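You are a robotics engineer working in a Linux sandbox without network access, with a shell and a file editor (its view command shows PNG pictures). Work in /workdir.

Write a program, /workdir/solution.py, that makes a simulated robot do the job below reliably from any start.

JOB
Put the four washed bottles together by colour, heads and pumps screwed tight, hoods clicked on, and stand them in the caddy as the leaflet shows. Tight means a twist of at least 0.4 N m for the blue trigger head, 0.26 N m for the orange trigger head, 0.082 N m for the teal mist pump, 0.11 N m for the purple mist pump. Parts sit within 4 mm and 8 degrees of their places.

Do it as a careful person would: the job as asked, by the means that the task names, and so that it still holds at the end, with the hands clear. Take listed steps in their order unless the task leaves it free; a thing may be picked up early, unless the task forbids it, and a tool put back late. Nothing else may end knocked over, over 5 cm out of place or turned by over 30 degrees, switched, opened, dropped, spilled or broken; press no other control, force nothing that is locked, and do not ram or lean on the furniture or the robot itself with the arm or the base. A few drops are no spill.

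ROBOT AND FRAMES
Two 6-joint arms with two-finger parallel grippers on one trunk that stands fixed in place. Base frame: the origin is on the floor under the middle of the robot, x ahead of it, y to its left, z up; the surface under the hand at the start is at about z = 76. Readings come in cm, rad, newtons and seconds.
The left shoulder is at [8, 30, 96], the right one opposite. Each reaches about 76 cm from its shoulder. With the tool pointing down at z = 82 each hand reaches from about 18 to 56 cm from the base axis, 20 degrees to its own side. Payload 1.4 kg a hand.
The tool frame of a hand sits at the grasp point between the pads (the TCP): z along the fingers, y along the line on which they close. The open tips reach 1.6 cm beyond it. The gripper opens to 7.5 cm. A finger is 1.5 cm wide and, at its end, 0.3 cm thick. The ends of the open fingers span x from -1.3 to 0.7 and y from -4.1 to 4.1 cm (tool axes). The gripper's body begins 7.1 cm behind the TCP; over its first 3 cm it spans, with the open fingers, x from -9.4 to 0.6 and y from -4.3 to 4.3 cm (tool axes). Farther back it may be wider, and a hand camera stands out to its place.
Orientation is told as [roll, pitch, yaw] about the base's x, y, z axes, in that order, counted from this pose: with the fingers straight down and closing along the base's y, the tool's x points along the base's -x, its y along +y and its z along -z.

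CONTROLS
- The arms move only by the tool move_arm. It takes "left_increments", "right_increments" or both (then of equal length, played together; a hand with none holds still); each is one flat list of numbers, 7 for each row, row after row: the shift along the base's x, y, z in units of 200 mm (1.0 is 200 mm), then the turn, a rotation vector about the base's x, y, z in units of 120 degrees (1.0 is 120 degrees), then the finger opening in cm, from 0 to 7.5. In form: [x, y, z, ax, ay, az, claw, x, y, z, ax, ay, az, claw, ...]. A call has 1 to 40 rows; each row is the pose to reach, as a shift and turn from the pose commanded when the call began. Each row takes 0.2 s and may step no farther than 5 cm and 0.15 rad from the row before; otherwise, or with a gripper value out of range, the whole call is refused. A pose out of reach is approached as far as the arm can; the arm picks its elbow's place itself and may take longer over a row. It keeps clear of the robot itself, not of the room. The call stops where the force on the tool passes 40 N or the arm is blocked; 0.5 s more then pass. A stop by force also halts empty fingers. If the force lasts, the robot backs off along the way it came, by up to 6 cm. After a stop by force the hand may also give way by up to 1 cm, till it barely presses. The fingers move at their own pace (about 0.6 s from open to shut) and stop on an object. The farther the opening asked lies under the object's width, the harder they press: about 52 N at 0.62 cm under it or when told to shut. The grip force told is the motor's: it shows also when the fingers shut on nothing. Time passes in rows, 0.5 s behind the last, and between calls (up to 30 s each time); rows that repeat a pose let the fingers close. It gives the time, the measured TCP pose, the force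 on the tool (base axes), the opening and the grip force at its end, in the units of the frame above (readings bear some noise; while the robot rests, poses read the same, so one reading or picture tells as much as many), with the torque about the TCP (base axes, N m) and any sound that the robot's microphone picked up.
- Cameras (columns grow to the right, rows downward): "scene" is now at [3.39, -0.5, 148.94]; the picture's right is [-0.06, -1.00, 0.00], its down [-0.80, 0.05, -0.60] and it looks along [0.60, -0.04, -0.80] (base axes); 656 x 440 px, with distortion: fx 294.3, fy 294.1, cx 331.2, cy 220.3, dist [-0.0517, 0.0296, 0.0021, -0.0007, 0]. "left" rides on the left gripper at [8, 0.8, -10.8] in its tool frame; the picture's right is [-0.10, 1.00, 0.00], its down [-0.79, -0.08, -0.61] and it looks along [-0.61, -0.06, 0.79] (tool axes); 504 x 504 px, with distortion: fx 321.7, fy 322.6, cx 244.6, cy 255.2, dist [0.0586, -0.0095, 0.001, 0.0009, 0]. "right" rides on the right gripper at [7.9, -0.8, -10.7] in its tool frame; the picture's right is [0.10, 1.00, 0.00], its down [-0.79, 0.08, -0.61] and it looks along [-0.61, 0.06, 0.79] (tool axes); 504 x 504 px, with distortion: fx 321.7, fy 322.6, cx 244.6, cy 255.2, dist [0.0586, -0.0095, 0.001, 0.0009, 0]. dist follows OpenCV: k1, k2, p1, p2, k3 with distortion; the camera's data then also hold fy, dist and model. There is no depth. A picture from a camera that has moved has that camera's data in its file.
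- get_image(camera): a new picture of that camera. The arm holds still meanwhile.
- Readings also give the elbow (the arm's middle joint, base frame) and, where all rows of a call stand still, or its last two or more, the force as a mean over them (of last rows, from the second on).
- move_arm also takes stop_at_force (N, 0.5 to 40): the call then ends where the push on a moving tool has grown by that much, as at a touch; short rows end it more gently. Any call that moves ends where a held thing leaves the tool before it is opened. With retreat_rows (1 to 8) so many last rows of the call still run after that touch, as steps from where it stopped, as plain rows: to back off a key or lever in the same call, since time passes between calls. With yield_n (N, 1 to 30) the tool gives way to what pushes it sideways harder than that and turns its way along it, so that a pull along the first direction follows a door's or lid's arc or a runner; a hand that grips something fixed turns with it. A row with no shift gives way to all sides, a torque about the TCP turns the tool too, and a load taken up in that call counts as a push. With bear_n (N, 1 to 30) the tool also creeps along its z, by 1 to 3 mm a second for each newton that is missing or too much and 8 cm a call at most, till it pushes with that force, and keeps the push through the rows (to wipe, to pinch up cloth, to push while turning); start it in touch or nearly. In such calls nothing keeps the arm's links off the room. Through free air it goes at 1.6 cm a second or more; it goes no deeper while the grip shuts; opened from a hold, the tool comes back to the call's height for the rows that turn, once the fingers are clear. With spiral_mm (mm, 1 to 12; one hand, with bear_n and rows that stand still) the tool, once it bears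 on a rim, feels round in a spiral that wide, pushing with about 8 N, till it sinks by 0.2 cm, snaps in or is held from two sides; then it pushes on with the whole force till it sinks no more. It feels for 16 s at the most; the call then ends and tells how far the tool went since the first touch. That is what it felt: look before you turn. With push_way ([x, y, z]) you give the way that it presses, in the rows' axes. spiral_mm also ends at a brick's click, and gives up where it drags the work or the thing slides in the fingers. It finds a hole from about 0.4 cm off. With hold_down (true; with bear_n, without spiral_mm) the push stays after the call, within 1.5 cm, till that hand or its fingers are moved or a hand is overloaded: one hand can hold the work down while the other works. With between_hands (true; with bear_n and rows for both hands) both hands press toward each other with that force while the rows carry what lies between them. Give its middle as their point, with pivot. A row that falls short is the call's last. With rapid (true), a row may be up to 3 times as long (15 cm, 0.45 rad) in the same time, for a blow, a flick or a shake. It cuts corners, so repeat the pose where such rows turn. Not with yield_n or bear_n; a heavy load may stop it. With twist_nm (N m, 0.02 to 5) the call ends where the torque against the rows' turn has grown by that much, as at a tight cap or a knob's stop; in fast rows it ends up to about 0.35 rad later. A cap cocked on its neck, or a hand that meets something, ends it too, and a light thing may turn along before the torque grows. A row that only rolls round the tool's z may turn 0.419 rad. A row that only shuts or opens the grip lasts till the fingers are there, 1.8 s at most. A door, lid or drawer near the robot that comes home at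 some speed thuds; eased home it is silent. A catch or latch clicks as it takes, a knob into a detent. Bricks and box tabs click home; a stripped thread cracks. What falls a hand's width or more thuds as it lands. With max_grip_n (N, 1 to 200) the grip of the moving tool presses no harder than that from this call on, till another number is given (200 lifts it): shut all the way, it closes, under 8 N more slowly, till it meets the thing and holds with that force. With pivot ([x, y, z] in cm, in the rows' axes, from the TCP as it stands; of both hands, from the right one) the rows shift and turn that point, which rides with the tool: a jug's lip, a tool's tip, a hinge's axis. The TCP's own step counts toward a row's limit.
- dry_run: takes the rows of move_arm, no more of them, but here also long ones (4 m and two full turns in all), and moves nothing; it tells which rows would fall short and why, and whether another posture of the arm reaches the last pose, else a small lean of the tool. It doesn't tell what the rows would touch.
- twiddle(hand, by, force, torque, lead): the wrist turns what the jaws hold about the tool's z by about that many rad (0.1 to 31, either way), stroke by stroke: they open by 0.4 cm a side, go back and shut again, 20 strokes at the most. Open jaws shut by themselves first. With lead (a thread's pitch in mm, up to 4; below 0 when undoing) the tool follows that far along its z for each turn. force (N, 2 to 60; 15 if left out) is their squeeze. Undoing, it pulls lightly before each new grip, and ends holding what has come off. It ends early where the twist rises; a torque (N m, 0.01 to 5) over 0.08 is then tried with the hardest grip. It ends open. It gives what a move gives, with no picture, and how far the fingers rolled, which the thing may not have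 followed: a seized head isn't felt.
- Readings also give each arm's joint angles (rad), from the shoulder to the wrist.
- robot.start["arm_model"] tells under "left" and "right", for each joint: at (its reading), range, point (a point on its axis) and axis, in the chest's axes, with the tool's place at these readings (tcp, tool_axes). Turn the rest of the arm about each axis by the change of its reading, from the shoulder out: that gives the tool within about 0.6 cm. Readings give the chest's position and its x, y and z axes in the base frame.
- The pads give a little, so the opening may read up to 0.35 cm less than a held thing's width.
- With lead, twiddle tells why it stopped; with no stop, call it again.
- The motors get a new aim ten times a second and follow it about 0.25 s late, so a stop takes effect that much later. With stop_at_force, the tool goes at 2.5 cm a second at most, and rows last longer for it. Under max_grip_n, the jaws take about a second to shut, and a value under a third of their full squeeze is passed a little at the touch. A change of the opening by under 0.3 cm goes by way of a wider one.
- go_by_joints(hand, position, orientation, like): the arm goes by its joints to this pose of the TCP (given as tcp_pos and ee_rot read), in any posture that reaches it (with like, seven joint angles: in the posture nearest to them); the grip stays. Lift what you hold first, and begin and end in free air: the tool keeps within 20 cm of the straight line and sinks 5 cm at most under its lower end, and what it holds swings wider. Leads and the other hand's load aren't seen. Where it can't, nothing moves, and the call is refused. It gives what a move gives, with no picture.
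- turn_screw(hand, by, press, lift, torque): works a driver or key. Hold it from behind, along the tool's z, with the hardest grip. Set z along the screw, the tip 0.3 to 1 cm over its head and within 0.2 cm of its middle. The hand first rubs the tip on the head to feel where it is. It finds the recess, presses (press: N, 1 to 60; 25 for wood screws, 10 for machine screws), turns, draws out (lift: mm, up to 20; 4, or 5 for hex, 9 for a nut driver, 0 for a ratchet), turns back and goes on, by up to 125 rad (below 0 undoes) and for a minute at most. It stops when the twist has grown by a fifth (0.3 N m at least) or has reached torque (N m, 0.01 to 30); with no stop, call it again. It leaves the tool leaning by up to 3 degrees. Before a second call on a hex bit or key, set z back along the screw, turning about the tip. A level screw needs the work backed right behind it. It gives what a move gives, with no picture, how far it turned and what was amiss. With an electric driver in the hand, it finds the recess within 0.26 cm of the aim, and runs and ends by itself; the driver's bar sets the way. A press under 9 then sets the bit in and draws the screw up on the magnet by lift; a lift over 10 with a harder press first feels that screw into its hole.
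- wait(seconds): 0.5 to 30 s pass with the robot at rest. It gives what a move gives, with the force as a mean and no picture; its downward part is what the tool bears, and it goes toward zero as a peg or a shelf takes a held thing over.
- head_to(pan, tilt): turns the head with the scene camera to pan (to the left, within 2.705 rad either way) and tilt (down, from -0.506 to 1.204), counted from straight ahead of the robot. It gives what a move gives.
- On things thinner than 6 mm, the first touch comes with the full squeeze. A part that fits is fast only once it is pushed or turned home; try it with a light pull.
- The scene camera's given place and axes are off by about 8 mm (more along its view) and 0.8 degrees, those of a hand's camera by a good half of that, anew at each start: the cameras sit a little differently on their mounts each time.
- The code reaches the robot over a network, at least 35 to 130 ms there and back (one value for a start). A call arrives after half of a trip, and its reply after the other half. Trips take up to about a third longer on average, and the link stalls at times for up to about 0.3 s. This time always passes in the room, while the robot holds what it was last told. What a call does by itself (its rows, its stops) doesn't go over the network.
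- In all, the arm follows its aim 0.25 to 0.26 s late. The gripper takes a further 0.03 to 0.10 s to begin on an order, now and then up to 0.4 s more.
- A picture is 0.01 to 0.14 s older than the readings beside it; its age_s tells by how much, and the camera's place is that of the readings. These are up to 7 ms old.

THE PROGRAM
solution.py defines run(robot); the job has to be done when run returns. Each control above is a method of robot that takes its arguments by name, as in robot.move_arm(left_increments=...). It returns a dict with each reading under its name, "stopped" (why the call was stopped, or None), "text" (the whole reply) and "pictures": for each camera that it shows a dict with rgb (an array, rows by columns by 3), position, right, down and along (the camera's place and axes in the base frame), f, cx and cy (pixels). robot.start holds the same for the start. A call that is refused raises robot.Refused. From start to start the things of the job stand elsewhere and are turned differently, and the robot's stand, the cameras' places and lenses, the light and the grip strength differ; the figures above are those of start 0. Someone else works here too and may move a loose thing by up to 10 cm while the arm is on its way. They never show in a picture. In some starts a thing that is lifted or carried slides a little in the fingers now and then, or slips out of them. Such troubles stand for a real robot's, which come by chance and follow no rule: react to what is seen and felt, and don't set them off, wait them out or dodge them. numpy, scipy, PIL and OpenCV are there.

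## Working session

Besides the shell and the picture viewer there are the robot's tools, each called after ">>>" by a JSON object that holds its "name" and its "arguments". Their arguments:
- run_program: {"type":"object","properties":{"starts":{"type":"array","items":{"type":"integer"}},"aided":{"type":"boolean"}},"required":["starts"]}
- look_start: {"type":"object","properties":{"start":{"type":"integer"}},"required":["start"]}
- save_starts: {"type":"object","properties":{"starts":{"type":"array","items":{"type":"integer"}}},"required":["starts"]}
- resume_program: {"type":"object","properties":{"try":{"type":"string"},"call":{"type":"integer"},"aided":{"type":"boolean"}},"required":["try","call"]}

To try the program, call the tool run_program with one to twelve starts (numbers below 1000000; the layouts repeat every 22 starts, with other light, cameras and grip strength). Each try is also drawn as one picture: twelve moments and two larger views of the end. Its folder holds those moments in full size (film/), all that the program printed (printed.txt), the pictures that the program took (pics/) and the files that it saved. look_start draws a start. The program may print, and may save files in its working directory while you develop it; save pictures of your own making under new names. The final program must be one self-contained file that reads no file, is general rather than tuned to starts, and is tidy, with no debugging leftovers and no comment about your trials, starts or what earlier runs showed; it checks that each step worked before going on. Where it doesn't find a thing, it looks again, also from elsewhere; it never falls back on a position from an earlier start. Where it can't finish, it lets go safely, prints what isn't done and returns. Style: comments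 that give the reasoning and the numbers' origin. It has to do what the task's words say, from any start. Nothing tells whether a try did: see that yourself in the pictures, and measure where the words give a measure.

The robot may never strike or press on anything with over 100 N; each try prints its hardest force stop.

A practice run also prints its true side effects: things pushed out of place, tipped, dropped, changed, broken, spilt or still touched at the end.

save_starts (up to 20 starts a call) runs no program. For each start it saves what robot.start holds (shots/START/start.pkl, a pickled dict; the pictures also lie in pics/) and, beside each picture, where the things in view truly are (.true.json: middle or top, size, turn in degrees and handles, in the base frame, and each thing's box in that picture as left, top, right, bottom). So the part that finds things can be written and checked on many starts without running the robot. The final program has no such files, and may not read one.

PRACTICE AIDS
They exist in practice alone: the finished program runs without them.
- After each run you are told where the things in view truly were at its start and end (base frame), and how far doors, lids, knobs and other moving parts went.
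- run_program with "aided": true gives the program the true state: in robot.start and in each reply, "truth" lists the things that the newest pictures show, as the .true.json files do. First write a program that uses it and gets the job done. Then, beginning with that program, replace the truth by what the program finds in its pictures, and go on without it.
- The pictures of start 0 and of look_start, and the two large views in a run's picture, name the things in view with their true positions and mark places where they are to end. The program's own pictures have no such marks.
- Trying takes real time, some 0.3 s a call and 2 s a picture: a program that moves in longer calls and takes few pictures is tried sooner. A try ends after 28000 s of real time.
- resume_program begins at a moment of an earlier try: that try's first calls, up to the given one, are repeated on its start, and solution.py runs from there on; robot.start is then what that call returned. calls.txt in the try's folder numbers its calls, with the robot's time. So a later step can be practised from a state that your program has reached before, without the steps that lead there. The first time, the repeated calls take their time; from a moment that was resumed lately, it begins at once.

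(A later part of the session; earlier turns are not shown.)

```bash
cd /workdir; cat src/j_screw.py src/k_job.py
```

```text
# ---------------------------------------------------------------------------------------------
# Screwing. A bottle on the mat just spins along, and beside the upper hand there is no room for
# a second one down there. So one stroke on the mat starts the thread, and the rest is done in
# the air, with the other hand round the bottle.
# ---------------------------------------------------------------------------------------------

TIGHT = {'blue': 0.4, 'orange': 0.26, 'teal': 0.082, 'purple': 0.11}  # N m, from the job
AIR_STROKE = 2.4


def on_neck(closure, bottle):
    """Whether a collar rests on a bottle's neck or on its lip, with the tube inside."""
    T = inv(bottle.pose) @ closure.pose
    return bottle.standing and norm(T[:2, 3]) < 0.8 and -0.8 < T[2, 3] - LOOSE[closure.kinds[0]] < 1.2 and T[2, 2] > 0.93


def seated(closure, bottle):
    """A collar that is caught on the lip stands 0.75 to 0.85 cm higher than one that is over the neck."""
    return (inv(bottle.pose) @ closure.pose)[2, 3] < LOOSE[closure.kinds[0]] + 0.42


def seat(cell, arm, bottle):
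    """Lowers a held collar over the neck, in which the tube already is. It has some 1.5 mm of play;
    if it lands on the lip, it hops round in a ring. Sliding would only rock the light bottle."""
    closure = arm.held
    for hop in np.vstack([0 * UP, ring(0.2, 0, sides=3), -ring(0.2, 0, sides=3), ring(0.38, 0, sides=8)]):
        upright = swing(closure.pose[:3, 2], bottle.pose[:3, 2]) @ closure.pose[:3, :3]
        T = pose(at(bottle.pose, LOOSE[closure.kinds[0]] * UP) + hop, upright) @ inv(arm.grip)
        cell.settle(arm, shifted(T, 1.15 * UP), 0.08, arm.grip[:3, 3])
        creep(cell, arm, shifted(T, 0.3 * UP))
        touch_down(cell, arm, 4)
        cell.note('text', 'SEAT', hop, (inv(bottle.pose) @ closure.pose)[:3, 3])
        if seated(closure, bottle):
            return
        cell.line(arm, shifted(arm.pose, 0.5 * UP))
    raise Failed(f'the {closure} does not go over its neck')


def insert(cell, closure, bottle):
    """Feeds a pump's or head's tube into the neck till the collar rests on it."""
    kind, (_, neck, lip) = closure.kinds[0], BODIES[bottle.colour]
    drop = lip + 0.6 + TUBE[kind] - LOOSE[kind]  # the tube's tip 0.6 over the lip
    arm, goal = fetch_for(cell, closure, bottle, LOOSE[kind], drop, twisting=2)
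    if prod(cell, arm):
        return
    goal = inv(bottle.pose) @ goal
    bring(cell, arm, bottle.pose @ goal, drop, bottle, exactly=True)
    for height in (drop - 2.5, 1.4):
        creep(cell, arm, shifted(bottle.pose @ goal @ inv(arm.grip), height * UP))
        sight(cell, arm, bottle)
        axis = inv(bottle.pose) @ closure.pose
        if norm(at(axis, (lip - axis[2, 3]) * UP)[:2]) > neck:
            raise Failed(f'the tube of the {closure} missed the neck')
    seat(cell, arm, bottle)


def turn(cell, arm, by, speed=1.0, **options):
    """Turns what is held clockwise about its own axis."""
    angles = np.linspace(0, by, int(abs(by) / 0.05) + 2)[1:]
    return cell.follow(arm, arm.posture(arm.held.pose @ spin(2, -angles) @ inv(arm.grip)), speed, **options)


def turning_room(arm, thing, tool, obstacles):
    """How far back and how far on an arm can turn a standing thing with that grasp."""
    found = []
    for way in (-1, 1):
        q = arm.posture(thing.pose @ spin(2, -way * np.arange(1, 44) * 0.1) @ tool)
        free = (leeway(q) > 0.1) & (clearance(arm, q, 3.0, obstacles) > 0.4)
        found.append(0.1 * np.argmin(np.r_[free, False]))
    return found


def twisting_pick(cell, thing, bottle):
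    """A grasp from straight above that can turn a pump or head through the longest stroke, or None."""
    # The collar sinks as it is screwed on, so the fingertips keep that much farther off the shoulder.
    others = cell.scenery(thing, bottle)
    obstacles, found = others + [(bottle.shape, shifted(bottle.pose, 0.6 * UP))] * (thing is not bottle), []
    for arm in cell.free_arms():
        grasps = Grasps(thing.shape, thing.pose, 3000, Goal(thing.pose, 3, from_above=True))
        grasps.keep(grasps.twists)
        for pick in find_picks(arm, thing.shape, thing.pose, 3, obstacles, grasps)[:12]:
            back, on = turning_room(arm, thing, pick.tool, others)
            found.append((pick.merit + 3 * min(back + on, MAT_STROKE) + 0.3 * on, pick))
    return max(found, key=lambda f: f[0], default=(0, None))[1]


def start_thread(cell, closure, bottle):
    """Turns a pump or head that sits on its neck till the bottle hangs from it."""
    arm, kind, obstacles = cell.holder(closure), closure.kinds[0], cell.scenery(closure, bottle)
    if arm and not (arm.pick.twists and sum(turning_room(arm, closure, inv(arm.grip), obstacles)) > 2.8):
        if not seated(closure, bottle):
            seat(cell, arm, bottle)
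        return let_go(cell, arm)
    if not arm:
        pick = twisting_pick(cell, closure, bottle)
        if not pick:  # the bottle has to move first, and for that the closure comes off again
            pick = find_transfer(cell, closure, TUBE[kind] + 1, stopovers(cell, closure))
            if not pick:
                raise Failed(f'no hand reaches the {closure}')
            bottle.stationed = False
            return take(cell, closure, pick)
        grasp(cell, closure, pick)
        arm = pick.arm
    park(cell, cell.other(arm))
    see_held(cell, arm, look(cell, arm))
    for force in (10, 14, 18):
        arm.refuge = shifted(arm.pose, (TUBE[kind] + 1.5) * UP)
        if not seated(closure, bottle):
            seat(cell, arm, bottle)
        back, on = turning_room(arm, closure, inv(arm.grip), obstacles)
        back = min(back, max(MAT_STROKE - on, 0))
        arm.refuge = None
        turn(cell, arm, -back)
        touch_down(cell, arm, 5)
        turn(cell, arm, min(back + on, MAT_STROKE), bear_n=force, push_way=[0, 0, -1])
        down, standing = arm.pose, closure.pose @ pose(-LOOSE[kind] * UP)
        creep(cell, arm, shifted(down, 3 * UP))
        view, supports = cell.hand_view(arm), []
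        see_held(cell, arm, view)
        for bottle.pose in (closure.pose @ pose(-STARTED[kind] * UP), standing):
            level(bottle)
            cover = without_spin(bottle, spread(0.15, 0.7))
            supports.append(Fit([view], [(bottle.shape, bottle.pose)], bottle.middle, cover, in_the_way(cell, bottle), 3).support)
        cell.note('text', 'hanging, standing', supports)
        if supports[0] > max(supports[1], 0.7):
            bottle.kinds += (kind,)
            cell.things.remove(closure)
            arm.held, arm.grip = bottle, arm.grip @ pose(-STARTED[kind] * UP)
            return arm.locate()
        arm.refuge = shifted(down, (TUBE[kind] + 1.5) * UP)
        see_resting(cell, arm, bottle, view)
    raise Failed(f'the thread of the {closure} does not take')


def find_meeting(cell, arm):
    """A pose in the air for the held bottle, at the start of a stroke, and a Pick for the other
    hand, such that both hands have room all through the stroke. That hand comes a little from
    below, which it can when the bottle's bottom is swung toward it and away from the robot."""
    other, shape, count = cell.other(arm), arm.held.shape, 20000
    places = RNG.uniform([28, -15, 86], [48, 15, 98], (count, 3))
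    tilts = RNG.normal([-30 * SIDE[arm.hand], -15, 0], [12, 10, 0], (count, 3)) * DEG
    T = unrolled(arm, arm.base @ pose(places, rot(tilts)), arm.grip)
    sweep = spin(2, np.linspace(AIR_STROKE, -AIR_STROKE, 7) / 2) @ inv(arm.grip)
    ease = leeway(arm.posture(T[:, None] @ sweep[::2])).min(1)
    T, ease = T[np.argsort(-ease)[:count // 2]], -np.sort(-ease)[:count // 2]
    grasps = Grasps(shape, pose(99 * UP), 30000, handles=['body'])
    height, lean = grasps.tool[:, 2, 3], np.arccos(-grasps.tool[:, 2, 2])
    grasps.keep((height > 2.2) & (height < (3.3 if shape.round else 4.5)) & (lean > (95 if shape.round else 80) * DEG)
                & (grasps.merit > grasps.merit.max() - 0.2))
    i, k = RNG.integers(len(T), size=60000), RNG.integers(len(grasps.tool), size=60000)
    tools = T[i] @ grasps.tool[k]
    ease = np.minimum(ease[i], np.minimum(*(leeway(other.posture(backed(tools, back))) for back in (0, 7))))
    obstacles, best = cell.scenery(), (0.8, None)
    for j in np.argsort(-2 * np.minimum(ease, 0.35) - T[i, 2, 2] - RNG.uniform(0, 0.1, len(i)))[:300]:
        holding = other.posture(np.array([backed(tools[j], back) for back in (0, 3.5, 7)]))
        turning = arm.posture(T[i[j]] @ sweep)
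        gap = min(clearance(other, holding, FULL_OPEN, obstacles + arm.shapes(turning[0])).min(),
                  clearance(arm, turning, arm.opening, obstacles + other.shapes(holding[0], FULL_OPEN)).min(),
                  gaps(carry(T[i[j]], shape.skin(0.7)), obstacles, 2).min())
        best = (gap, j) if ease[j] > 0.1 and gap > best[0] else best
        if best[0] > 1.7:
            break
    if best[1] is None:
        raise Failed('no room for both hands at the bottle')
    pick = Pick(other, grasps, k[best[1]], 0, 0)
    pick.tool, pick.opening = spin(2, -AIR_STROKE / 2) @ pick.tool, FULL_OPEN
    return T[i[best[1]]] @ spin(2, AIR_STROKE / 2), pick


def tighten(cell, bottle):
    """Screws a started pump or head home while the other hand holds the bottle."""
    arm = cell.holder(bottle)
    if not (arm and arm.pick.twists):
        pick = twisting_pick(cell, bottle, bottle) if bottle.standing and not arm else None
        if not pick:
            return restation(cell, bottle)
        take(cell, bottle, pick)
        arm = pick.arm
    other = cell.other(arm)
    start, pick = find_meeting(cell, arm)
    park(cell, other)
    cell.jaws(other, FULL_OPEN)
    travel(cell, arm, arm.posture(start @ inv(arm.grip)))
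    see_held(cell, arm, cell.hand_view(arm))
    travel(cell, other, other.posture(backed(bottle.pose @ pick.tool, 6.5)))
    start, view = arm.pose, cell.hand_view(other)
    doubt = spread(0.2, 1) + other.doubt(other.q, bottle.middle) + arm.doubt(arm.q, bottle.middle)
    if not refit(cell, bottle, [view], 2 * doubt, 4):
        raise Failed(f'the {other.hand} hand does not see the {bottle}')
    other.pick, other.refuge = pick, other.pose
    come_in(cell, other, bottle.pose @ pick.tool)
    screw_home(cell, arm, start, pick.width)
    bottle.tight = True
    arm.grip = arm.grip @ pose((STARTED[bottle.kinds[1]] - SEAT[bottle.kinds[1]]) * UP)
    retreat(cell, other)
    park(cell, other)


def screw_home(cell, arm, start, width):
    """The twist rises over the thread's last 30 degrees and then meets a hard stop. It is read to
    some 0.1 N m, so the aim lies well above what the job asks. The holding hand grips only so hard
    that it slips at a little more (at 0.47 times force times width), which spares the thread."""
    other = cell.other(arm)
    aim = 1.5 * TIGHT[arm.held.colour] + 0.2
    for _ in range(8):
        cell.jaws(other, 0, (aim + 0.25) / (0.47 * width / 100))
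        if abs(other.opening - width + 0.1) > 0.4:
            raise Failed(f'the {other.hand} hand missed the {arm.held}')
        done, careful, reached = 0.0, 0, 0
        while done < AIR_STROKE - 0.1:
            before = arm.pose
            if careful:
                stopped = turn(cell, arm, 0.05)
            else:
                stopped = turn(cell, arm, AIR_STROKE - done, 0.7, twist_nm=0.22)
            done += max(norm(rotvec(arm.pose[:3, :3] @ before[:3, :3].T)), 0.04)
            twist = (arm.torque - other.torque) @ arm.held.pose[:3, 2] / 2
            cell.note('text', f'twist {twist:.2f} done {done:.2f}')
            careful = 3 if stopped or twist > 0.2 else max(careful - 1, 0)
            reached = reached + 1 if twist > aim else 0
            if reached == 2:
                return
        cell.jaws(other, FULL_OPEN)
        turn(cell, arm, -norm(rotvec(arm.pose[:3, :3] @ start[:3, :3].T)))
        cell.settle(arm, start, 0.15, at(arm.grip, 3 * UP))
    raise Failed(f'the {arm.held} does not come tight')


# ---------------------------------------------------------------------------------------------
# The job
# ---------------------------------------------------------------------------------------------

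def press(cell, arm, bottle, forces):
    """A hood snaps on at 8 to 10 N."""
    for force in forces:
        if not bottle.clicked:
            touch_down(cell, arm, force)


def put_hood(cell, hood, bottle):
    """Sets a hood over its pump and, if it is held from straight above, presses it on."""
    arm, goal = fetch_for(cell, hood, bottle, HOOD_SEAT, 2.5, twisting=4)
    T = bring(cell, arm, goal, 2.5, bottle, exactly=not arm.pick.twists)
    creep(cell, arm, shifted(T, 1.0 * UP))
    cell.settle(arm, shifted(T, 0.8 * UP))
    press(cell, arm, bottle, (6, 12, 16) if arm.pick.twists else (3,))
    if not bottle.clicked and (inv(bottle.pose) @ hood.pose)[2, 3] > HOOD_SEAT + 0.9:
        raise Failed(f'the {hood} does not go over its pump')
    bottle.kinds += ('hood',)
    cell.things.remove(hood)
    arm.held = bottle
    arm.grip = inv(arm.pose) @ bottle.pose
    let_go(cell, arm)


def click_hood(cell, bottle):
    """A hood that is held a little askew does not snap, or pops off again. Let go, it rights itself
    under the fingertips."""
    tools, opening, found = turned(pose((bottle.shape.high[2] + FINGERTIP) * UP) @ TOOL_DOWN), np.full(24, 0.8), []
    for arm in cell.arms.values() if bottle.standing and not cell.holder(bottle) else ():
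        T = bottle.pose @ tools
        leeways, gap = reachable(arm, T, opening, 3), room(arm, T, opening, opening, 0, standing_by(cell, arm, bottle))
        usable = np.flatnonzero((leeways > 0.08) & (gap > 0.3))
        found += [(comfort(arm, T[i], leeways[i], gap[i]), arm, tools[i]) for i in usable]
    if not found:
        return restation(cell, bottle)
    _, arm, tool = max(found, key=lambda f: f[0])
    approach(cell, arm, bottle, lambda: bottle.pose @ tool, opening[0])
    come_in(cell, arm, backed(bottle.pose @ tool, 0.7))
    press(cell, arm, bottle, (6, 12, 16, 20))
    retreat(cell, arm)
    if not bottle.clicked:
        raise Failed(f'the hood of the {bottle} does not click on')


def place_in_caddy(bottle):
    """The leaflet shows both nozzles pointing to the left."""
    return pose([0, HOLES[bottle.colour][0], CADDY_FLOOR]) @ spin(2, np.pi / 2)


def stowed(bottle):
    """The job allows 4 mm and 8 degrees. A hole leaves its bottle only 1 mm of play, so one that
    looks down in it is in its place; the nozzle's turn is seen to about 2 degrees."""
    T = inv(place_in_caddy(bottle)) @ bottle.pose
    return norm(T[:3, 3]) < 0.6 and T[2, 2] > np.cos(5 * DEG) and (bottle.round or T[0, 0] > np.cos(5 * DEG))


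def stow(cell, bottle):
    T, depth = place_in_caddy(bottle), CADDY_TOP - CADDY_FLOOR
    arm, goal = fetch(cell, bottle, Goal(turned(T) if bottle.round else T, depth + 0.6))
    T = bring(cell, arm, goal, depth + 0.6, exactly=True)
    cell.line(arm, shifted(T, 0.3 * UP), stop_at_force=12)
    touch_down(cell, arm, 4)
    if bottle.pose[2, 3] > CADDY_FLOOR + depth / 3:  # caught on the hole's rim
        cell.move(arm, [[0] * 6] * 4, bear_n=10, push_way=[0, 0, -1], spiral_mm=4)
        cell.note('text', 'SPIRAL', bottle.pose[:3, 3])
        touch_down(cell, arm, 4)
    sight(cell, arm, None)
    if bottle.pose[2, 3] > CADDY_FLOOR + depth / 3:
        raise Failed(f'the {bottle} does not go into its hole')
    let_go(cell, arm)
    if not cell.other(arm).parked:
        see_resting(cell, cell.other(arm), bottle, look(cell, cell.other(arm)))
    if not stowed(bottle):
        raise Failed(f'the {bottle} does not stand right in the caddy')


def next_step(cell, colour):
    """What is to be done next for one colour: a description, the function and its things."""
    bottle, closure, hood = (cell.part(colour, kind) for kind in ('body', CLOSURE[colour], 'hood'))
    for thing in filter(None, (bottle, closure, hood)):
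        if thing.missing:
            return f'find the {thing}', give_up, thing
    if closure:
        return f'screw the {closure} on', start_thread if on_neck(closure, bottle) else insert, closure, bottle
    if not bottle.tight:
        return f'tighten the {colour} {CLOSURE[colour]}', tighten, bottle
    if hood:
        return f'put the {hood} on', put_hood, hood, bottle
    if 'hood' in bottle.kinds and not bottle.clicked:
        return f'click the {colour} hood on', click_hood, bottle
    if cell.holder(bottle) or not stowed(bottle):
        return f'stand the {bottle} in the caddy', stow, bottle


def give_up(_, thing):
    raise Failed(f'the {thing} is nowhere to be seen')


def get_ready(cell):
    """Raises the hands out of the head's view, and finds the furniture and the hand cameras' places."""
    for arm in cell.arms.values():
        cell.line(arm, shifted(arm.pose, max(0, 97.5 - arm.pose[2, 3]) * UP), 1)
        cell.follow(arm, densely([arm.q, PARKED]))
    for pan, tilt in ((None, None), (0, 0.9), (-0.3, 0.9), (0.3, 0.9), (0, 0.65)):
        if pan is not None:
            cell.read(cell.robot.head_to(pan=pan, tilt=tilt))
        if cell.find_kit():
            break
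    else:
        raise Failed('the caddy is nowhere to be seen')
    for arm in cell.arms.values():
        any(cell.find_fingers(arm) for _ in range(3))


def work(cell):
    """Takes the colours in the leaflet's order, pumps before heads. After three failures with one
    it goes on to the others and comes back, since one thing may lie in another's way."""
    failures, in_a_row, checked = dict.fromkeys(CLOSURE, 0), 0, False
    while True:
        left = [colour for colour in CLOSURE if failures[colour] < 12 and next_step(cell, colour)]
        if checked and not left:
            return
        colour = min(left, key=lambda c: failures[c] // 3, default=None)
        try:
            for arm in cell.arms.values():
                retreat(cell, arm) if in_a_row else None
                if arm.snagged:
                    unload(cell, arm)
                if arm.held and (arm.held.colour != colour or in_a_row > 1):
                    set_aside(cell, arm)
            if colour:
                find_missing(cell)
                what, step, *things = next_step(cell, colour) or (None, None)
                cell.note('text', 'STEP', what)
                step and step(cell, *things)
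            else:
                look_over(cell)
            in_a_row, checked = 0, not colour
        except Failed as reason:
            print(f'{reason}; trying again')
            cell.note('text', 'FAILED', reason)
            in_a_row += 1
            for c in [colour] if colour else failures:
                failures[c] += 1
            checked = in_a_row > 40


def look_over(cell):
    """A last look at the caddy, with the hands clear afterwards."""
    view = look_at(cell, cell.free_arms(), area((-3, 3), (-13, 13)) + 6 * UP, 30)
    for bottle in cell.things if view else ():
        if not bottle.missing and stowed(bottle):
            level(bottle)
            bottle.missing = not refit(cell, bottle, [view], resting(bottle, 0.15, 3), least=0.55)
    park(cell, *cell.arms.values())


def run(robot):
    cell = Cell(robot)
    try:
        get_ready(cell)
        survey(cell, cell.things, overview(cell))
        work(cell)
    except Failed as reason:
        print(reason)
    undone = [step[0] for step in (next_step(cell, colour) for colour in CLOSURE) if step]
    print('Not done: ' + ', '.join(undone) if undone else 'All four bottles stand finished in the caddy.')
```

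```bash
cd /workdir; cat src/f_cell.py src/c_models.py
```

```text
# ---------------------------------------------------------------------------------------------
# The robot and what is known of the things round it
# ---------------------------------------------------------------------------------------------

FULL_OPEN = 7.5
SHUT = 0.1  # empty fingers read 0.0, and 0.23 on a tube
PARKED = np.array([-0.9, -0.2, 1.7, 1.0, 1.57, 0.0])  # raised and swung aside, off the scene camera's view
# The plate that carries the arms, with the margin that the robot keeps from it, both shoulders
# and the camera mast, in the base frame.
PLATE = (17.4, 86.2)  # its front and its top
TRUNK = Shape([Solid(box((-12, PLATE[0]), (-45, 45), (70, PLATE[1])))]
              + [Solid(lathe([(radius, 70), (radius, top)], centre, 10))
                 for centre, radius, top in (((6, 30), 7, 101), ((6, -30), 7, 101), ((-3, 0), 7, 160))])
# The finger racks fill the foot of a hand camera's picture from side to side.
FINGER_RACKS = Shape([Solid(box((-9, 1), (-12, 12), (-9, -6.3)))])


class Thing:
    """A loose part. A bottle's kinds grow as further parts go on it."""

    def __init__(self, colour, kind):
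        self.colour, self.kinds = colour, (kind,)
        self.pose = None
        self.missing, self.inspected, self.stationed = True, False, False
        self.tight = self.clicked = False
        self.pushes = 0

    def __str__(self):
        return f"{self.colour} {'bottle' if len(self.kinds) > 1 else self.kinds[0]}"

    @property
    def shape(self):
        return model(self.colour, self.kinds, self.tight)

    @property
    def middle(self):
        return at(self.pose, self.shape.centre)

    @property
    def standing(self):
        return self.pose[2, 2] > 0.99

    @property
    def round(self):
        return self.shape.round


class Arm(Calibration):
    def __init__(self, hand, base):
        super().__init__(hand, base)
        self.claw = FULL_OPEN  # the opening last asked for
        self.held = self.grip = None  # the thing in the fingers and its pose in the tool frame
        self.pick = None  # the grasp that the fingers are in or about to take
        self.snagged = False  # a thing has slid off its grasp, but is still caught in the fingers
        self.refuge = None  # while the hand is among things: a pose that it can go straight back to

    def read(self, reply):
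        def value(name):
            return np.array(reply[f'{self.hand}_{name}'], float)
        self.reading = pose(value('tcp_pos'), Rotation.from_euler('xyz', value('ee_rot')).as_matrix()) @ TOOL_DOWN
        self.q = np.delete(value('joint angles'), 2)
        self.opening = float(value('opening'))
        self.force, self.torque = value('ft_force'), value('torque')
        self.moved_to(self.q)
        self.locate()

    def locate(self):
        self.pose = self.tool(self.q)
        if self.held:
            self.held.pose = self.pose @ self.grip

    @property
    def load(self):
        return (self.held.shape, self.grip) if self.held else None

    @property
    def parked(self):
        return abs(self.q - PARKED).max() < 0.1

    def shapes(self, q=None, opening=None):
        """The arm as an obstacle."""
        joints, T = self.body(self.q if q is None else q)
        motor = joints[3] + np.outer([3.5, 9], self.motor_way(joints))
        links = [(joints[0], joints[1], 4.5), (joints[1], joints[2], 4), (joints[2], joints[3], 3.8), (*motor, 3.8)]
        found = [(rod(round(norm(b - a)), radius), pose(a, swing(UP, unit(b - a)))) for a, b, radius in links]
        return found + fingers(T, self.opening if opening is None else opening) + [(PALM, T), (CAMERA_BODY[self.hand], T)]

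    def motor_way(self, joints):
        """The side bend's motor stands off the wrist point along that joint's axis."""
        across = unit(np.cross(joints[..., 1, :] - joints[..., 0, :], joints[..., 2, :] - joints[..., 1, :]))
        return np.cross(unit(joints[..., 3, :] - joints[..., 2, :]), across)


@lru_cache(None)
def rod(length, radius):
    return Shape([Solid(lathe([(radius, -1), (radius, length + 1)], sides=8))])


class Cell:
    """Moves the arms, takes pictures, and keeps the poses of arms and things in the kit frame."""

    def __init__(self, robot):
        self.robot = robot
        self.things = [Thing(colour, kind) for colour, closure in CLOSURE.items()
                       for kind in ('body', closure, 'hood')[:3 if closure == 'pump' else 2]]
        self.mats = dict.fromkeys(('scene', *SIDE), np.float32([0.16, -0.29, 4.3]))  # each camera's last view of the mat
        self.wary = False  # something is lost, and may stand anywhere
        self.arms = {hand: Arm(hand, HOME) for hand in SIDE}
        self.read(robot.start)

    def read(self, reply):
        self.reply = reply
        for arm in self.arms.values():
            arm.read(reply)
        self.listen(reply)
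        for arm in self.arms.values():
            if arm.held and arm.opening < max(SHUT, arm.pick.width - 0.6):
                thing, arm.held, arm.snagged = arm.held, None, arm.opening > SHUT
                thing.missing = True
                raise Failed(f'the {thing} slipped in the fingers')

    def listen(self, reply):
        """A hood snaps as it takes, and pops if it comes loose again."""
        misters = [t for t in self.things if 'pump' in t.kinds[1:] and t.pose is not None]
        for sound in re.findall('snap|pop', reply['text'].partition('heard:')[2]) if misters else ():
            nearest = min(misters, key=lambda t: min(norm(t.middle - arm.pose[:3, 3]) for arm in self.arms.values()))
            nearest.clicked = sound == 'snap'

    def note(self, *what):  # DEV
        pass  # DEV

    def other(self, arm):
        return self.arms[OTHER[arm.hand]]

    def free_arms(self):
        return [arm for arm in self.arms.values() if not arm.held]

    def holder(self, thing):
        return next((arm for arm in self.arms.values() if arm.held is thing), None)

    def part(self, colour, kind):
        """That part, or None once it is on its bottle."""
        return next((t for t in self.things if (t.colour, t.kinds[0]) == (colour, kind)), None)

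    @property
    def base(self):
        return self.arms['left'].base

    def loose(self, *without):
        return [(t.shape, t.pose) for t in self.things if t.pose is not None and t not in without]

    def scenery(self, *without):
        """The furniture and the things that are in no hand."""
        return FIXTURES + self.loose(*without, *(arm.held for arm in self.arms.values()))

    def move(self, arm, steps, **options):
        """One call of move_arm; each of the steps is a shift in cm and a turn in rad."""
        rows = np.c_[np.array(steps) / np.repeat([20, 120 * DEG], 3), np.full(len(steps), arm.claw)]
        try:
            reply = self.robot.move_arm(**{f'{arm.hand}_increments': rows.ravel().tolist()}, **options)
        except self.robot.Refused as reason:
            raise Failed(f'the robot refused a move: {reason}')
        self.read(reply)

    def play(self, arm, postures, **options):
        """Runs through postures, one a row. Returns why the robot stopped, or None."""
        last, poses = arm.reading, forward(arm.hand, postures)
        while len(poses):
            # A call ends before half a turn, where its rotation vectors would flip.
            steps = step_between(last, poses[:40], last[:3, 3])
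            count = int(np.argmax(np.r_[norm(steps[:, 3:], axis=1) > 2.9, True]))
            self.move(arm, steps[:count], **options)
            if self.reply['stopped'] or 'out of reach' in self.reply['text']:
                return self.reply['stopped'] or 'out of reach'
            last, poses = poses[count - 1], poses[count:]

    def follow(self, arm, path, speed=1.0, **options):
        """Follows a dense path of postures. At speed 1 a row goes 3.5 cm or 0.12 rad, well inside
        the rows' limits; the first and last rows are shorter, so as not to fling what is held."""
        path = np.vstack([arm.q, path])
        T = forward(arm.hand, path)
        turns = norm(rotvec(T[1:, :3, :3] @ np.swapaxes(T[:-1, :3, :3], 1, 2)), axis=1)
        effort = np.max([norm(np.diff(T[:, :3, 3], axis=0), axis=1) / 3.5, turns / 0.12,
                         abs(np.diff(path, axis=0)).max(1) / 0.16], 0)
        effort = np.r_[0, np.cumsum(effort + 1e-9)] / speed
        steps = np.r_[0.5, np.ones(max(0, int(np.ceil(effort[-1])) - 1)), 0.5]
        stops = np.cumsum(steps) / steps.sum() * effort[-1]
        return self.play(arm, np.transpose([np.interp(stops, effort, joint) for joint in path.T]), **options)

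    def line(self, arm, T, speed=0.35, partly=False, **options):
        """Moves the tool straight to T or, if partly will do, as far as it reaches."""
        path = arm.posture(blend(arm.pose, T, np.linspace(0, 1, 25)[1:]))
        count = np.argmax(np.r_[leeway(path) < min(0, leeway(arm.q)) - 0.02, True])
        if count < len(path) and not partly:
            raise Failed(f'the {arm.hand} arm cannot go straight there')
        return self.follow(arm, path[:count], speed, **options) if count else None

    def settle(self, arm, T, tolerance=0.1, point=(0, 0, 0)):
        """The soft joints stop short; rows count from the last command, so asking for the rest
        helps. A joint that breaks loose tends to overshoot, hence not all of the rest. What counts
        is the place of a point given in the tool frame. It does not insist against a force."""
        for part in (0.9, 0.7, 0.7, 0.7):
            pivot = at(arm.pose, point)
            error = step_between(arm.pose, T, pivot)
            if norm(error[:3]) < tolerance and norm(error[3:]) < 0.8 * DEG or norm(arm.force) > 15:
                break
            self.line(arm, nudged(arm.pose, part * error, pivot), partly=True)

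    def jaws(self, arm, opening, force=200):
        arm.claw = float(np.clip(opening, 0, FULL_OPEN))
        self.move(arm, [[0] * 6], max_grip_n=force)

    def picture(self, camera):
        reply = self.robot.get_image(camera=camera)
        self.listen(reply)
        return reply['pictures'][camera]

    def hand_view(self, arm):
        """A picture from a hand. The furniture in it tells where that hand truly is."""
        view = View(self.picture(arm.hand), arm.pose @ arm.mount)
        tool = inv(arm.mount)
        view.robot = [(s, T, 0.12) for s, T in fingers(tool, arm.opening) + [(FINGER_RACKS, tool)]]
        blockers = [(s, T, 0.2) for s, T in self.loose() + self.other(arm).shapes()]
        pivot = arm.pose[:3, 3]
        doubt = 1.5 * arm.doubt(arm.q, pivot)
        tries = 4 if np.trace(doubt[:3, :3]) > 0.3 else 1
        fit = max((Fit([view], LANDMARKS, pivot, doubt, blockers) for _ in range(tries)), key=lambda f: f.support)
        self.note('text', f'kit {arm.hand[0]} n{fit.count} sup{fit.support:.2f}', fit.step * [1, 1, 1, 57, 57, 57], 'doubt', np.sqrt(np.diag(doubt / 1.5)) * [1, 1, 1, 57, 57, 57])
        if fit.support > 0.6 and fit.count > 50:
            arm.learn(arm.q, inv(fit.move) @ arm.pose, fit.weight / 2, pivot)
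            arm.locate()
        view.pose = arm.pose @ arm.mount
        self.dress(view, [self.other(arm)])
        self.mats[arm.hand] = view.find_mat([(s, T, 0.3) for s, T in FURNITURE + self.loose()], self.mats[arm.hand])
        return view

    def dress(self, view, arms):
        """Notes which parts of the robot stand in a view's way."""
        view.robot += [(s, inv(view.pose) @ T, 0.3) for arm in arms for s, T in arm.shapes()]

    def scene_view(self):
        picture = self.picture('scene')
        view = View(picture, self.base @ camera_pose(picture))
        self.dress(view, self.arms.values())
        blockers = [(s, T, 0.2) for s, T in self.loose()]
        fit = max((Fit([view], LANDMARKS, view.pose[:3, 3], spread(0.8, 0.8), blockers) for _ in range(2)),
                  key=lambda f: f.support)
        if fit.support > 0.6:
            view.pose = inv(fit.move) @ view.pose
        self.mats['scene'] = view.find_mat([(s, T, 0.3) for s, T in FURNITURE + self.loose()], self.mats['scene'])
        return view

    def find_kit(self):
        """Finds the caddy and its surroundings anywhere in front of the robot, and so the robot's
        place in the kit frame. The bench is level, which leaves x, y and the turn."""
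        picture = self.picture('scene')
        view = View(picture, camera_pose(picture))
        self.dress(view, self.arms.values())
        best = None
        for x, y in itertools.product((42, 49, 56), (-19, -12, -5, 2, 9)):
            kit = pose([x, y, 0])
            for cover in (spread([3, 3, 0.6], [0.6, 0.6, 2]), spread(0.6, 0.6)):
                fit = Fit([view], [(s, kit @ T) for s, T in LANDMARKS], at(kit, 78 * UP), cover)
                kit = fit.move @ kit
            if best is None or fit.support > best[0]:
                best = fit.support, kit
        if best[0] < 0.7:
            return False
        camera = inv(best[1]) @ view.pose
        turn = spin(2, rotvec(best[1][:3, :3].T)[2])
        base = shifted(turn, (camera[:3, 3] - at(turn, view.pose[:3, 3])) * [1, 1, 0])
        self.arms = {hand: Arm(hand, base) for hand in SIDE}
        self.read(self.reply)
        return True

    def find_fingers(self, arm):
        """A hand camera sits up to a centimetre from its nominal place; the open fingers show how."""
        view = View(self.picture(arm.hand), MOUNT[arm.hand])
        roots = [(Shape([Solid(box((-9.4, 1.5), (-9, 9), (-9, -5)))]), HOME, 0)]
        fit = max((Fit([view], fingers(HOME, arm.opening), view.pose[:3, 3], spread(0.45, 0.4), roots, 3)
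                   for _ in range(4)), key=lambda f: f.support)
        arm.mount = inv(fit.move) @ view.pose
        return fit.support > 0.85


# ---------------------------------------------------------------------------------------------
# The robot's own shape, in the tool frame, as measured in pictures and by touch.
# ---------------------------------------------------------------------------------------------

FINGERTIP = 1.4  # how far the fingers reach beyond the TCP


def finger(side):
    """One finger with its inner face at y = 0. A section is z, then the spans in x and y. The first
    three are as the cameras show it; by touch, its root is bulkier."""
    sections = [box(xs, np.multiply(ys, side), [z]) for z, xs, ys in (
        (FINGERTIP, (-0.60, 0.68), (-0.03, 0.22)), (-1.42, (-2.94, 0.80), (0.05, 0.63)),
        (-5.07, (-5.96, 0.82), (0.16, 2.13)), (-3.2, (-4.45, 0.75), (0.3, 1.3)),
        (-5.5, (-9.0, 0.75), (0.3, 2.3)), (-8.5, (-9.4, 0.75), (0.3, 2.4)))]
    shape = Shape([Solid(np.vstack(sections[0:2]), 'dark'), Solid(np.vstack(sections[1:3]), 'dark'),
                   Solid(np.vstack(sections[3:]))])
    shape.sharp[:] = False  # black on black: only the silhouette shows
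    return shape


FINGERS = {side: finger(side) for side in (1, -1)}
PALM = Shape([Solid(box((-9.4, 0.85), (-4.3, 4.3), (-9.3, -5.5))),
              Solid(lathe([(3.0, -20), (3.0, -9)], WRIST[:2], 12))])
MOUNT = {hand: pose([7.96, 0.79 * s, -10.73]) @ spin(2, 0.0997 * s) @ spin(1, -0.6575) @ spin(2, np.pi / 2)
         for hand, s in SIDE.items()}
CAMERA_BODY = {hand: Shape([Solid(carry(MOUNT[hand], box((-1.4, 1.4), (-1.4, 1.4), (-1.7, 0.6)))),
                            Solid(box((-2, 7.5), (-1.2, 1.2), (-11.7, -10.3)))]) for hand in SIDE}


def fingers(T, opening):
    return [(shape, T @ pose([0, side * opening / 2, 0])) for side, shape in FINGERS.items()]


# ---------------------------------------------------------------------------------------------
# The furniture of the job, in the kit frame: the origin lies on the floor under the caddy's
# middle. Mat, racks, leaflet and tray keep their places round the caddy. Sizes are measured
# from pictures, to about half a millimetre.
# ---------------------------------------------------------------------------------------------

BENCH_TOP, MAT_TOP, CADDY_FLOOR, CADDY_TOP = 76.0, 76.6, 77.4, 80.2
MAT_X, MAT_Y = (-17, 13), (-38, 38)
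BENCH_X, BENCH_Y = (-20.5, 51), (-78, 62)
# The leaflet's order from left to right, with each hole's y and radius.
HOLES = {'blue': (10.2, 2.9), 'teal': (2.8, 2.0), 'purple': (-2.8, 1.7), 'orange': (-10.2, 2.65)}


def rack(xs, ys, top):
    legs = [Solid(box(xs, (y - 0.2, y + 0.2), (MAT_TOP, top - 0.4)), 'leg') for y in (ys[0] + 0.45, ys[1] - 0.45)]
    return Shape([Solid(plate(xs, ys, (top - 0.4, top), 0.4), 'grey')] + legs)


CADDY = Shape([Solid(plate((-4.12, 4.12), (-14, 14), (CADDY_TOP - 0.05, CADDY_TOP), 0.8), 'white'),
               Solid(box((-4.0, 4.0), (-13.7, 13.7), (MAT_TOP, CADDY_TOP - 0.05)))],
              [ring(radius, CADDY_TOP, (0, y), 32) for y, radius in HOLES.values()])
PUMP_RACK = rack((-6.2, -1.8), (-30, -17), 84.4)
HEAD_RACK = rack((4.3, 8.7), (-36, -16), 86.6)
MAT = Shape([Solid(box(MAT_X, MAT_Y, (MAT_TOP - 0.05, MAT_TOP)), 'mat')])
LEAFLET = Shape([Solid(slab([(14.3, 76.7), (29.3, 102.7), (29.35, 102.65), (14.35, 76.65)], 21.1) - [0, 15, 0], 'white'),
                 Solid(slab([(14.5, 76), (29.3, 102), (33.7, 76)], 20.8) - [0, 15, 0])])
TRAY_POSE = pose([21.7, -54.3, 0]) @ spin(2, 3 * DEG)
TRAY_RIM = Shape([Solid(plate((-12.15, 12.15), (-16.7, 16.7), (77.92, 77.97), 2.3), 'tray')])
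TRAY = Shape([Solid(box(xs, ys, (BENCH_TOP, top))) for xs, ys, top in (
    ((-12.1, -11.2), (-16.5, 16.5), 78), ((11.2, 12.1), (-16.5, 16.5), 78), ((-12, 12), (-16.7, -15.7), 78),
    ((-12, 12), (15.7, 16.7), 78), ((-12, 12), (-16.5, 16.5), 76.3))]
             + [Solid(box((10.5 * i, 11.6 * i), (15.0 * j, 16.1 * j), (BENCH_TOP, 78))) for i in (-1, 1) for j in (-1, 1)])
BENCH = Shape([Solid(box(BENCH_X, BENCH_Y, (BENCH_TOP - 0.05, BENCH_TOP)), 'bench')])
HOME = np.eye(4)
FURNITURE = [(shape, HOME) for shape in (CADDY, PUMP_RACK, HEAD_RACK, LEAFLET)]
LANDMARKS = FURNITURE + [(MAT, HOME), (BENCH, HOME), (TRAY_RIM, TRAY_POSE)]
# Sponge, basin, funnel, soap, beaker and brush as generous drums, then the wall and the side table.
CLUTTER = [(Shape([Solid(lathe([(radius, BENCH_TOP), (radius, BENCH_TOP + height)], (x, y), 10))]), HOME)
           for x, y, radius, height in ((20.5, 53, 6.3, 3.5), (43, 47, 14, 11), (36, 11, 4.5, 10),
                                        (46, 21.5, 4.5, 17), (47, -56, 4.5, 11), (46, -69, 6, 5))]
CLUTTER += [(Shape([Solid(box(*spans))]), HOME) for spans in (((51, 70), (-99, 99), (70, 170)),
                                                              ((-20, 20), (62, 99), (70, 88)))]
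FIXTURES = FURNITURE + CLUTTER + [(TRAY, TRAY_POSE)]


def ground(points, border=0.0):
    """Height of the mat or the bench under points."""
    x, y = points[..., 0], points[..., 1]
    on_mat = (x > MAT_X[0] - border) & (x < MAT_X[1] + border) & (abs(y) < MAT_Y[1] + border)
    return np.where(on_mat, MAT_TOP, BENCH_TOP)


def in_caddy(T):
    return CADDY.gap(HOME, T[None, :3, 3] + 0.5 * UP)[0] < 0


# ---------------------------------------------------------------------------------------------
# The parts. Each has its z along its axis, from a bottle's bottom or the lower rim of a collar
# or hood; a trigger head's nozzle points along its x.
# ---------------------------------------------------------------------------------------------

# Profile as (radius, z), then the neck's radius and the height of its lip.
BODIES = {
    'blue': ([(2.3, 0), (2.82, 0.5), (2.82, 4.9), (2.73, 6.5), (2.19, 8.3), (1.43, 10.3)], 1.21, 11.75),
    'orange': ([(2.03, 0), (2.56, 0.5), (2.56, 4.9), (2.46, 6.5), (2.08, 8.3), (1.39, 10.25)], 1.21, 11.75),
    'teal': ([(1.53, 0), (1.91, 0.4), (1.91, 6.1), (1.76, 6.6), (1.3, 7.1), (0.8, 7.5)], 0.74, 8.85),
    'purple': ([(1.23, 0), (1.62, 0.4), (1.62, 6.05), (1.56, 6.6), (1.23, 7.1), (0.8, 7.5)], 0.74, 8.85)}
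CLOSURE = {'teal': 'pump', 'purple': 'pump', 'blue': 'head', 'orange': 'head'}
TUBE = {'pump': 6.8, 'head': 9.1}
SEAT = {'pump': 7.72, 'head': 10.25}  # a tight collar's lower rim above the bottle's bottom
LOOSE = {'pump': 8.1, 'head': 10.9}  # the same before the thread takes
STARTED = {'pump': 7.92, 'head': 10.65}  # and after half a turn
HOOD_SEAT = SEAT['pump'] + 1.42
# Handles run along a part's axis; only a nozzle runs along the z of this frame.
NOZZLE = pose(4.68 * UP) @ spin(1, np.pi / 2) @ spin(2, np.pi / 2)
MAKESHIFT = ('tube', 'nozzle')  # handles that are good for getting a part out, but not for fitting it


def pieces(kind, colour):
    """A part's solids as (points, paint), and its handles as (what, lowest z, highest z, width)."""
    if kind == 'body':
        profile, neck, lip = BODIES[colour]
        return ([(lathe(profile), colour), (lathe([(neck, profile[-1][1]), (neck, lip)]), colour)],
                [('body', 0.6, 6.3, 2 * profile[1][0]), ('neck', profile[-1][1] + 0.1, lip, 2 * neck)])
    if kind == 'hood':
        return [(lathe([(1.09, 0), (1.09, 2.33)]), colour)], [('hood', 0, 2.33, 2.18)]
    if kind == 'pump':
        return ([(lathe([(1.17, 0), (1.17, 1.32), (1.05, 1.44)]), colour),
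                 (lathe([(0.9, 1.44), (0.9, 1.76), (0.57, 1.93)]), 'white'),
                 (lathe([(0.57, 1.93), (0.57, 3.2)], sides=12), 'white'),
                 (lathe([(0.15, -TUBE[kind]), (0.15, 0)], sides=8), 'tube')],
                [('collar', 0, 1.35, 2.34)])
    shroud = [(-3.26, 3.75), (-3.23, 4.21), (-1.21, 5.16), (3.55, 5.16), (3.55, 4.12), (0.5, 3.56), (-1.5, 3.5)]
    knee = [(2.99, 2.1), (2.45, 2.0)]
    return ([(lathe([(1.66, 0), (1.66, 1.57), (1.51, 1.72)]), colour),
             (lathe([(1.06, 1.72), (0.95, 3.12)], sides=14), 'white'), (slab(shroud, 0.88), 'white'),
             (box((3.55, 4.5), (-0.61, 0.61), (4.22, 5.14)), colour),
             (slab([(2.21, 3.8), (3.1, 3.8)] + knee, 0.5), colour),
             (slab(knee + [(3.06, 0.99), (4.05, 0.23), (4.27, 0.45)], 0.5), colour),
             (lathe([(0.2, -TUBE[kind]), (0.2, 0)], sides=8), 'tube')],
            [('collar', 0, 1.6, 3.32), ('shroud', 3.6, 5.16, 1.76), ('tube', -TUBE[kind], -0.5, 0.4),
             ('nozzle', 3.4, 4.5, 1.0)])


@lru_cache(None)
def model(colour, kinds, tight):
    """The shape of one part, or of a bottle with further parts on it, with its handles."""
    solids, handles, marks = [], [], []
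    for k, kind in enumerate(kinds):
        z = (SEAT if tight else STARTED).get(kind, HOOD_SEAT) if k else 0
        own, grips = pieces(kind, colour)
        hidden = (('tube',) if k else ()) + (('white',) if 'hood' in kinds else ())
        solids += [Solid(points + z * UP, paint) for points, paint in own if paint not in hidden]
        handles += [(what, low + z, high + z, width) for what, low, high, width in grips
                    if len(kinds) == 1 or what in ('body', 'collar', 'shroud')]
    if kinds == ('body',):
        marks = [ring(BODIES[colour][1] - 0.06, BODIES[colour][2])]
    shape = Shape(solids, marks)
    shape.handles, shape.round = handles, 'head' not in kinds
    return shape
```

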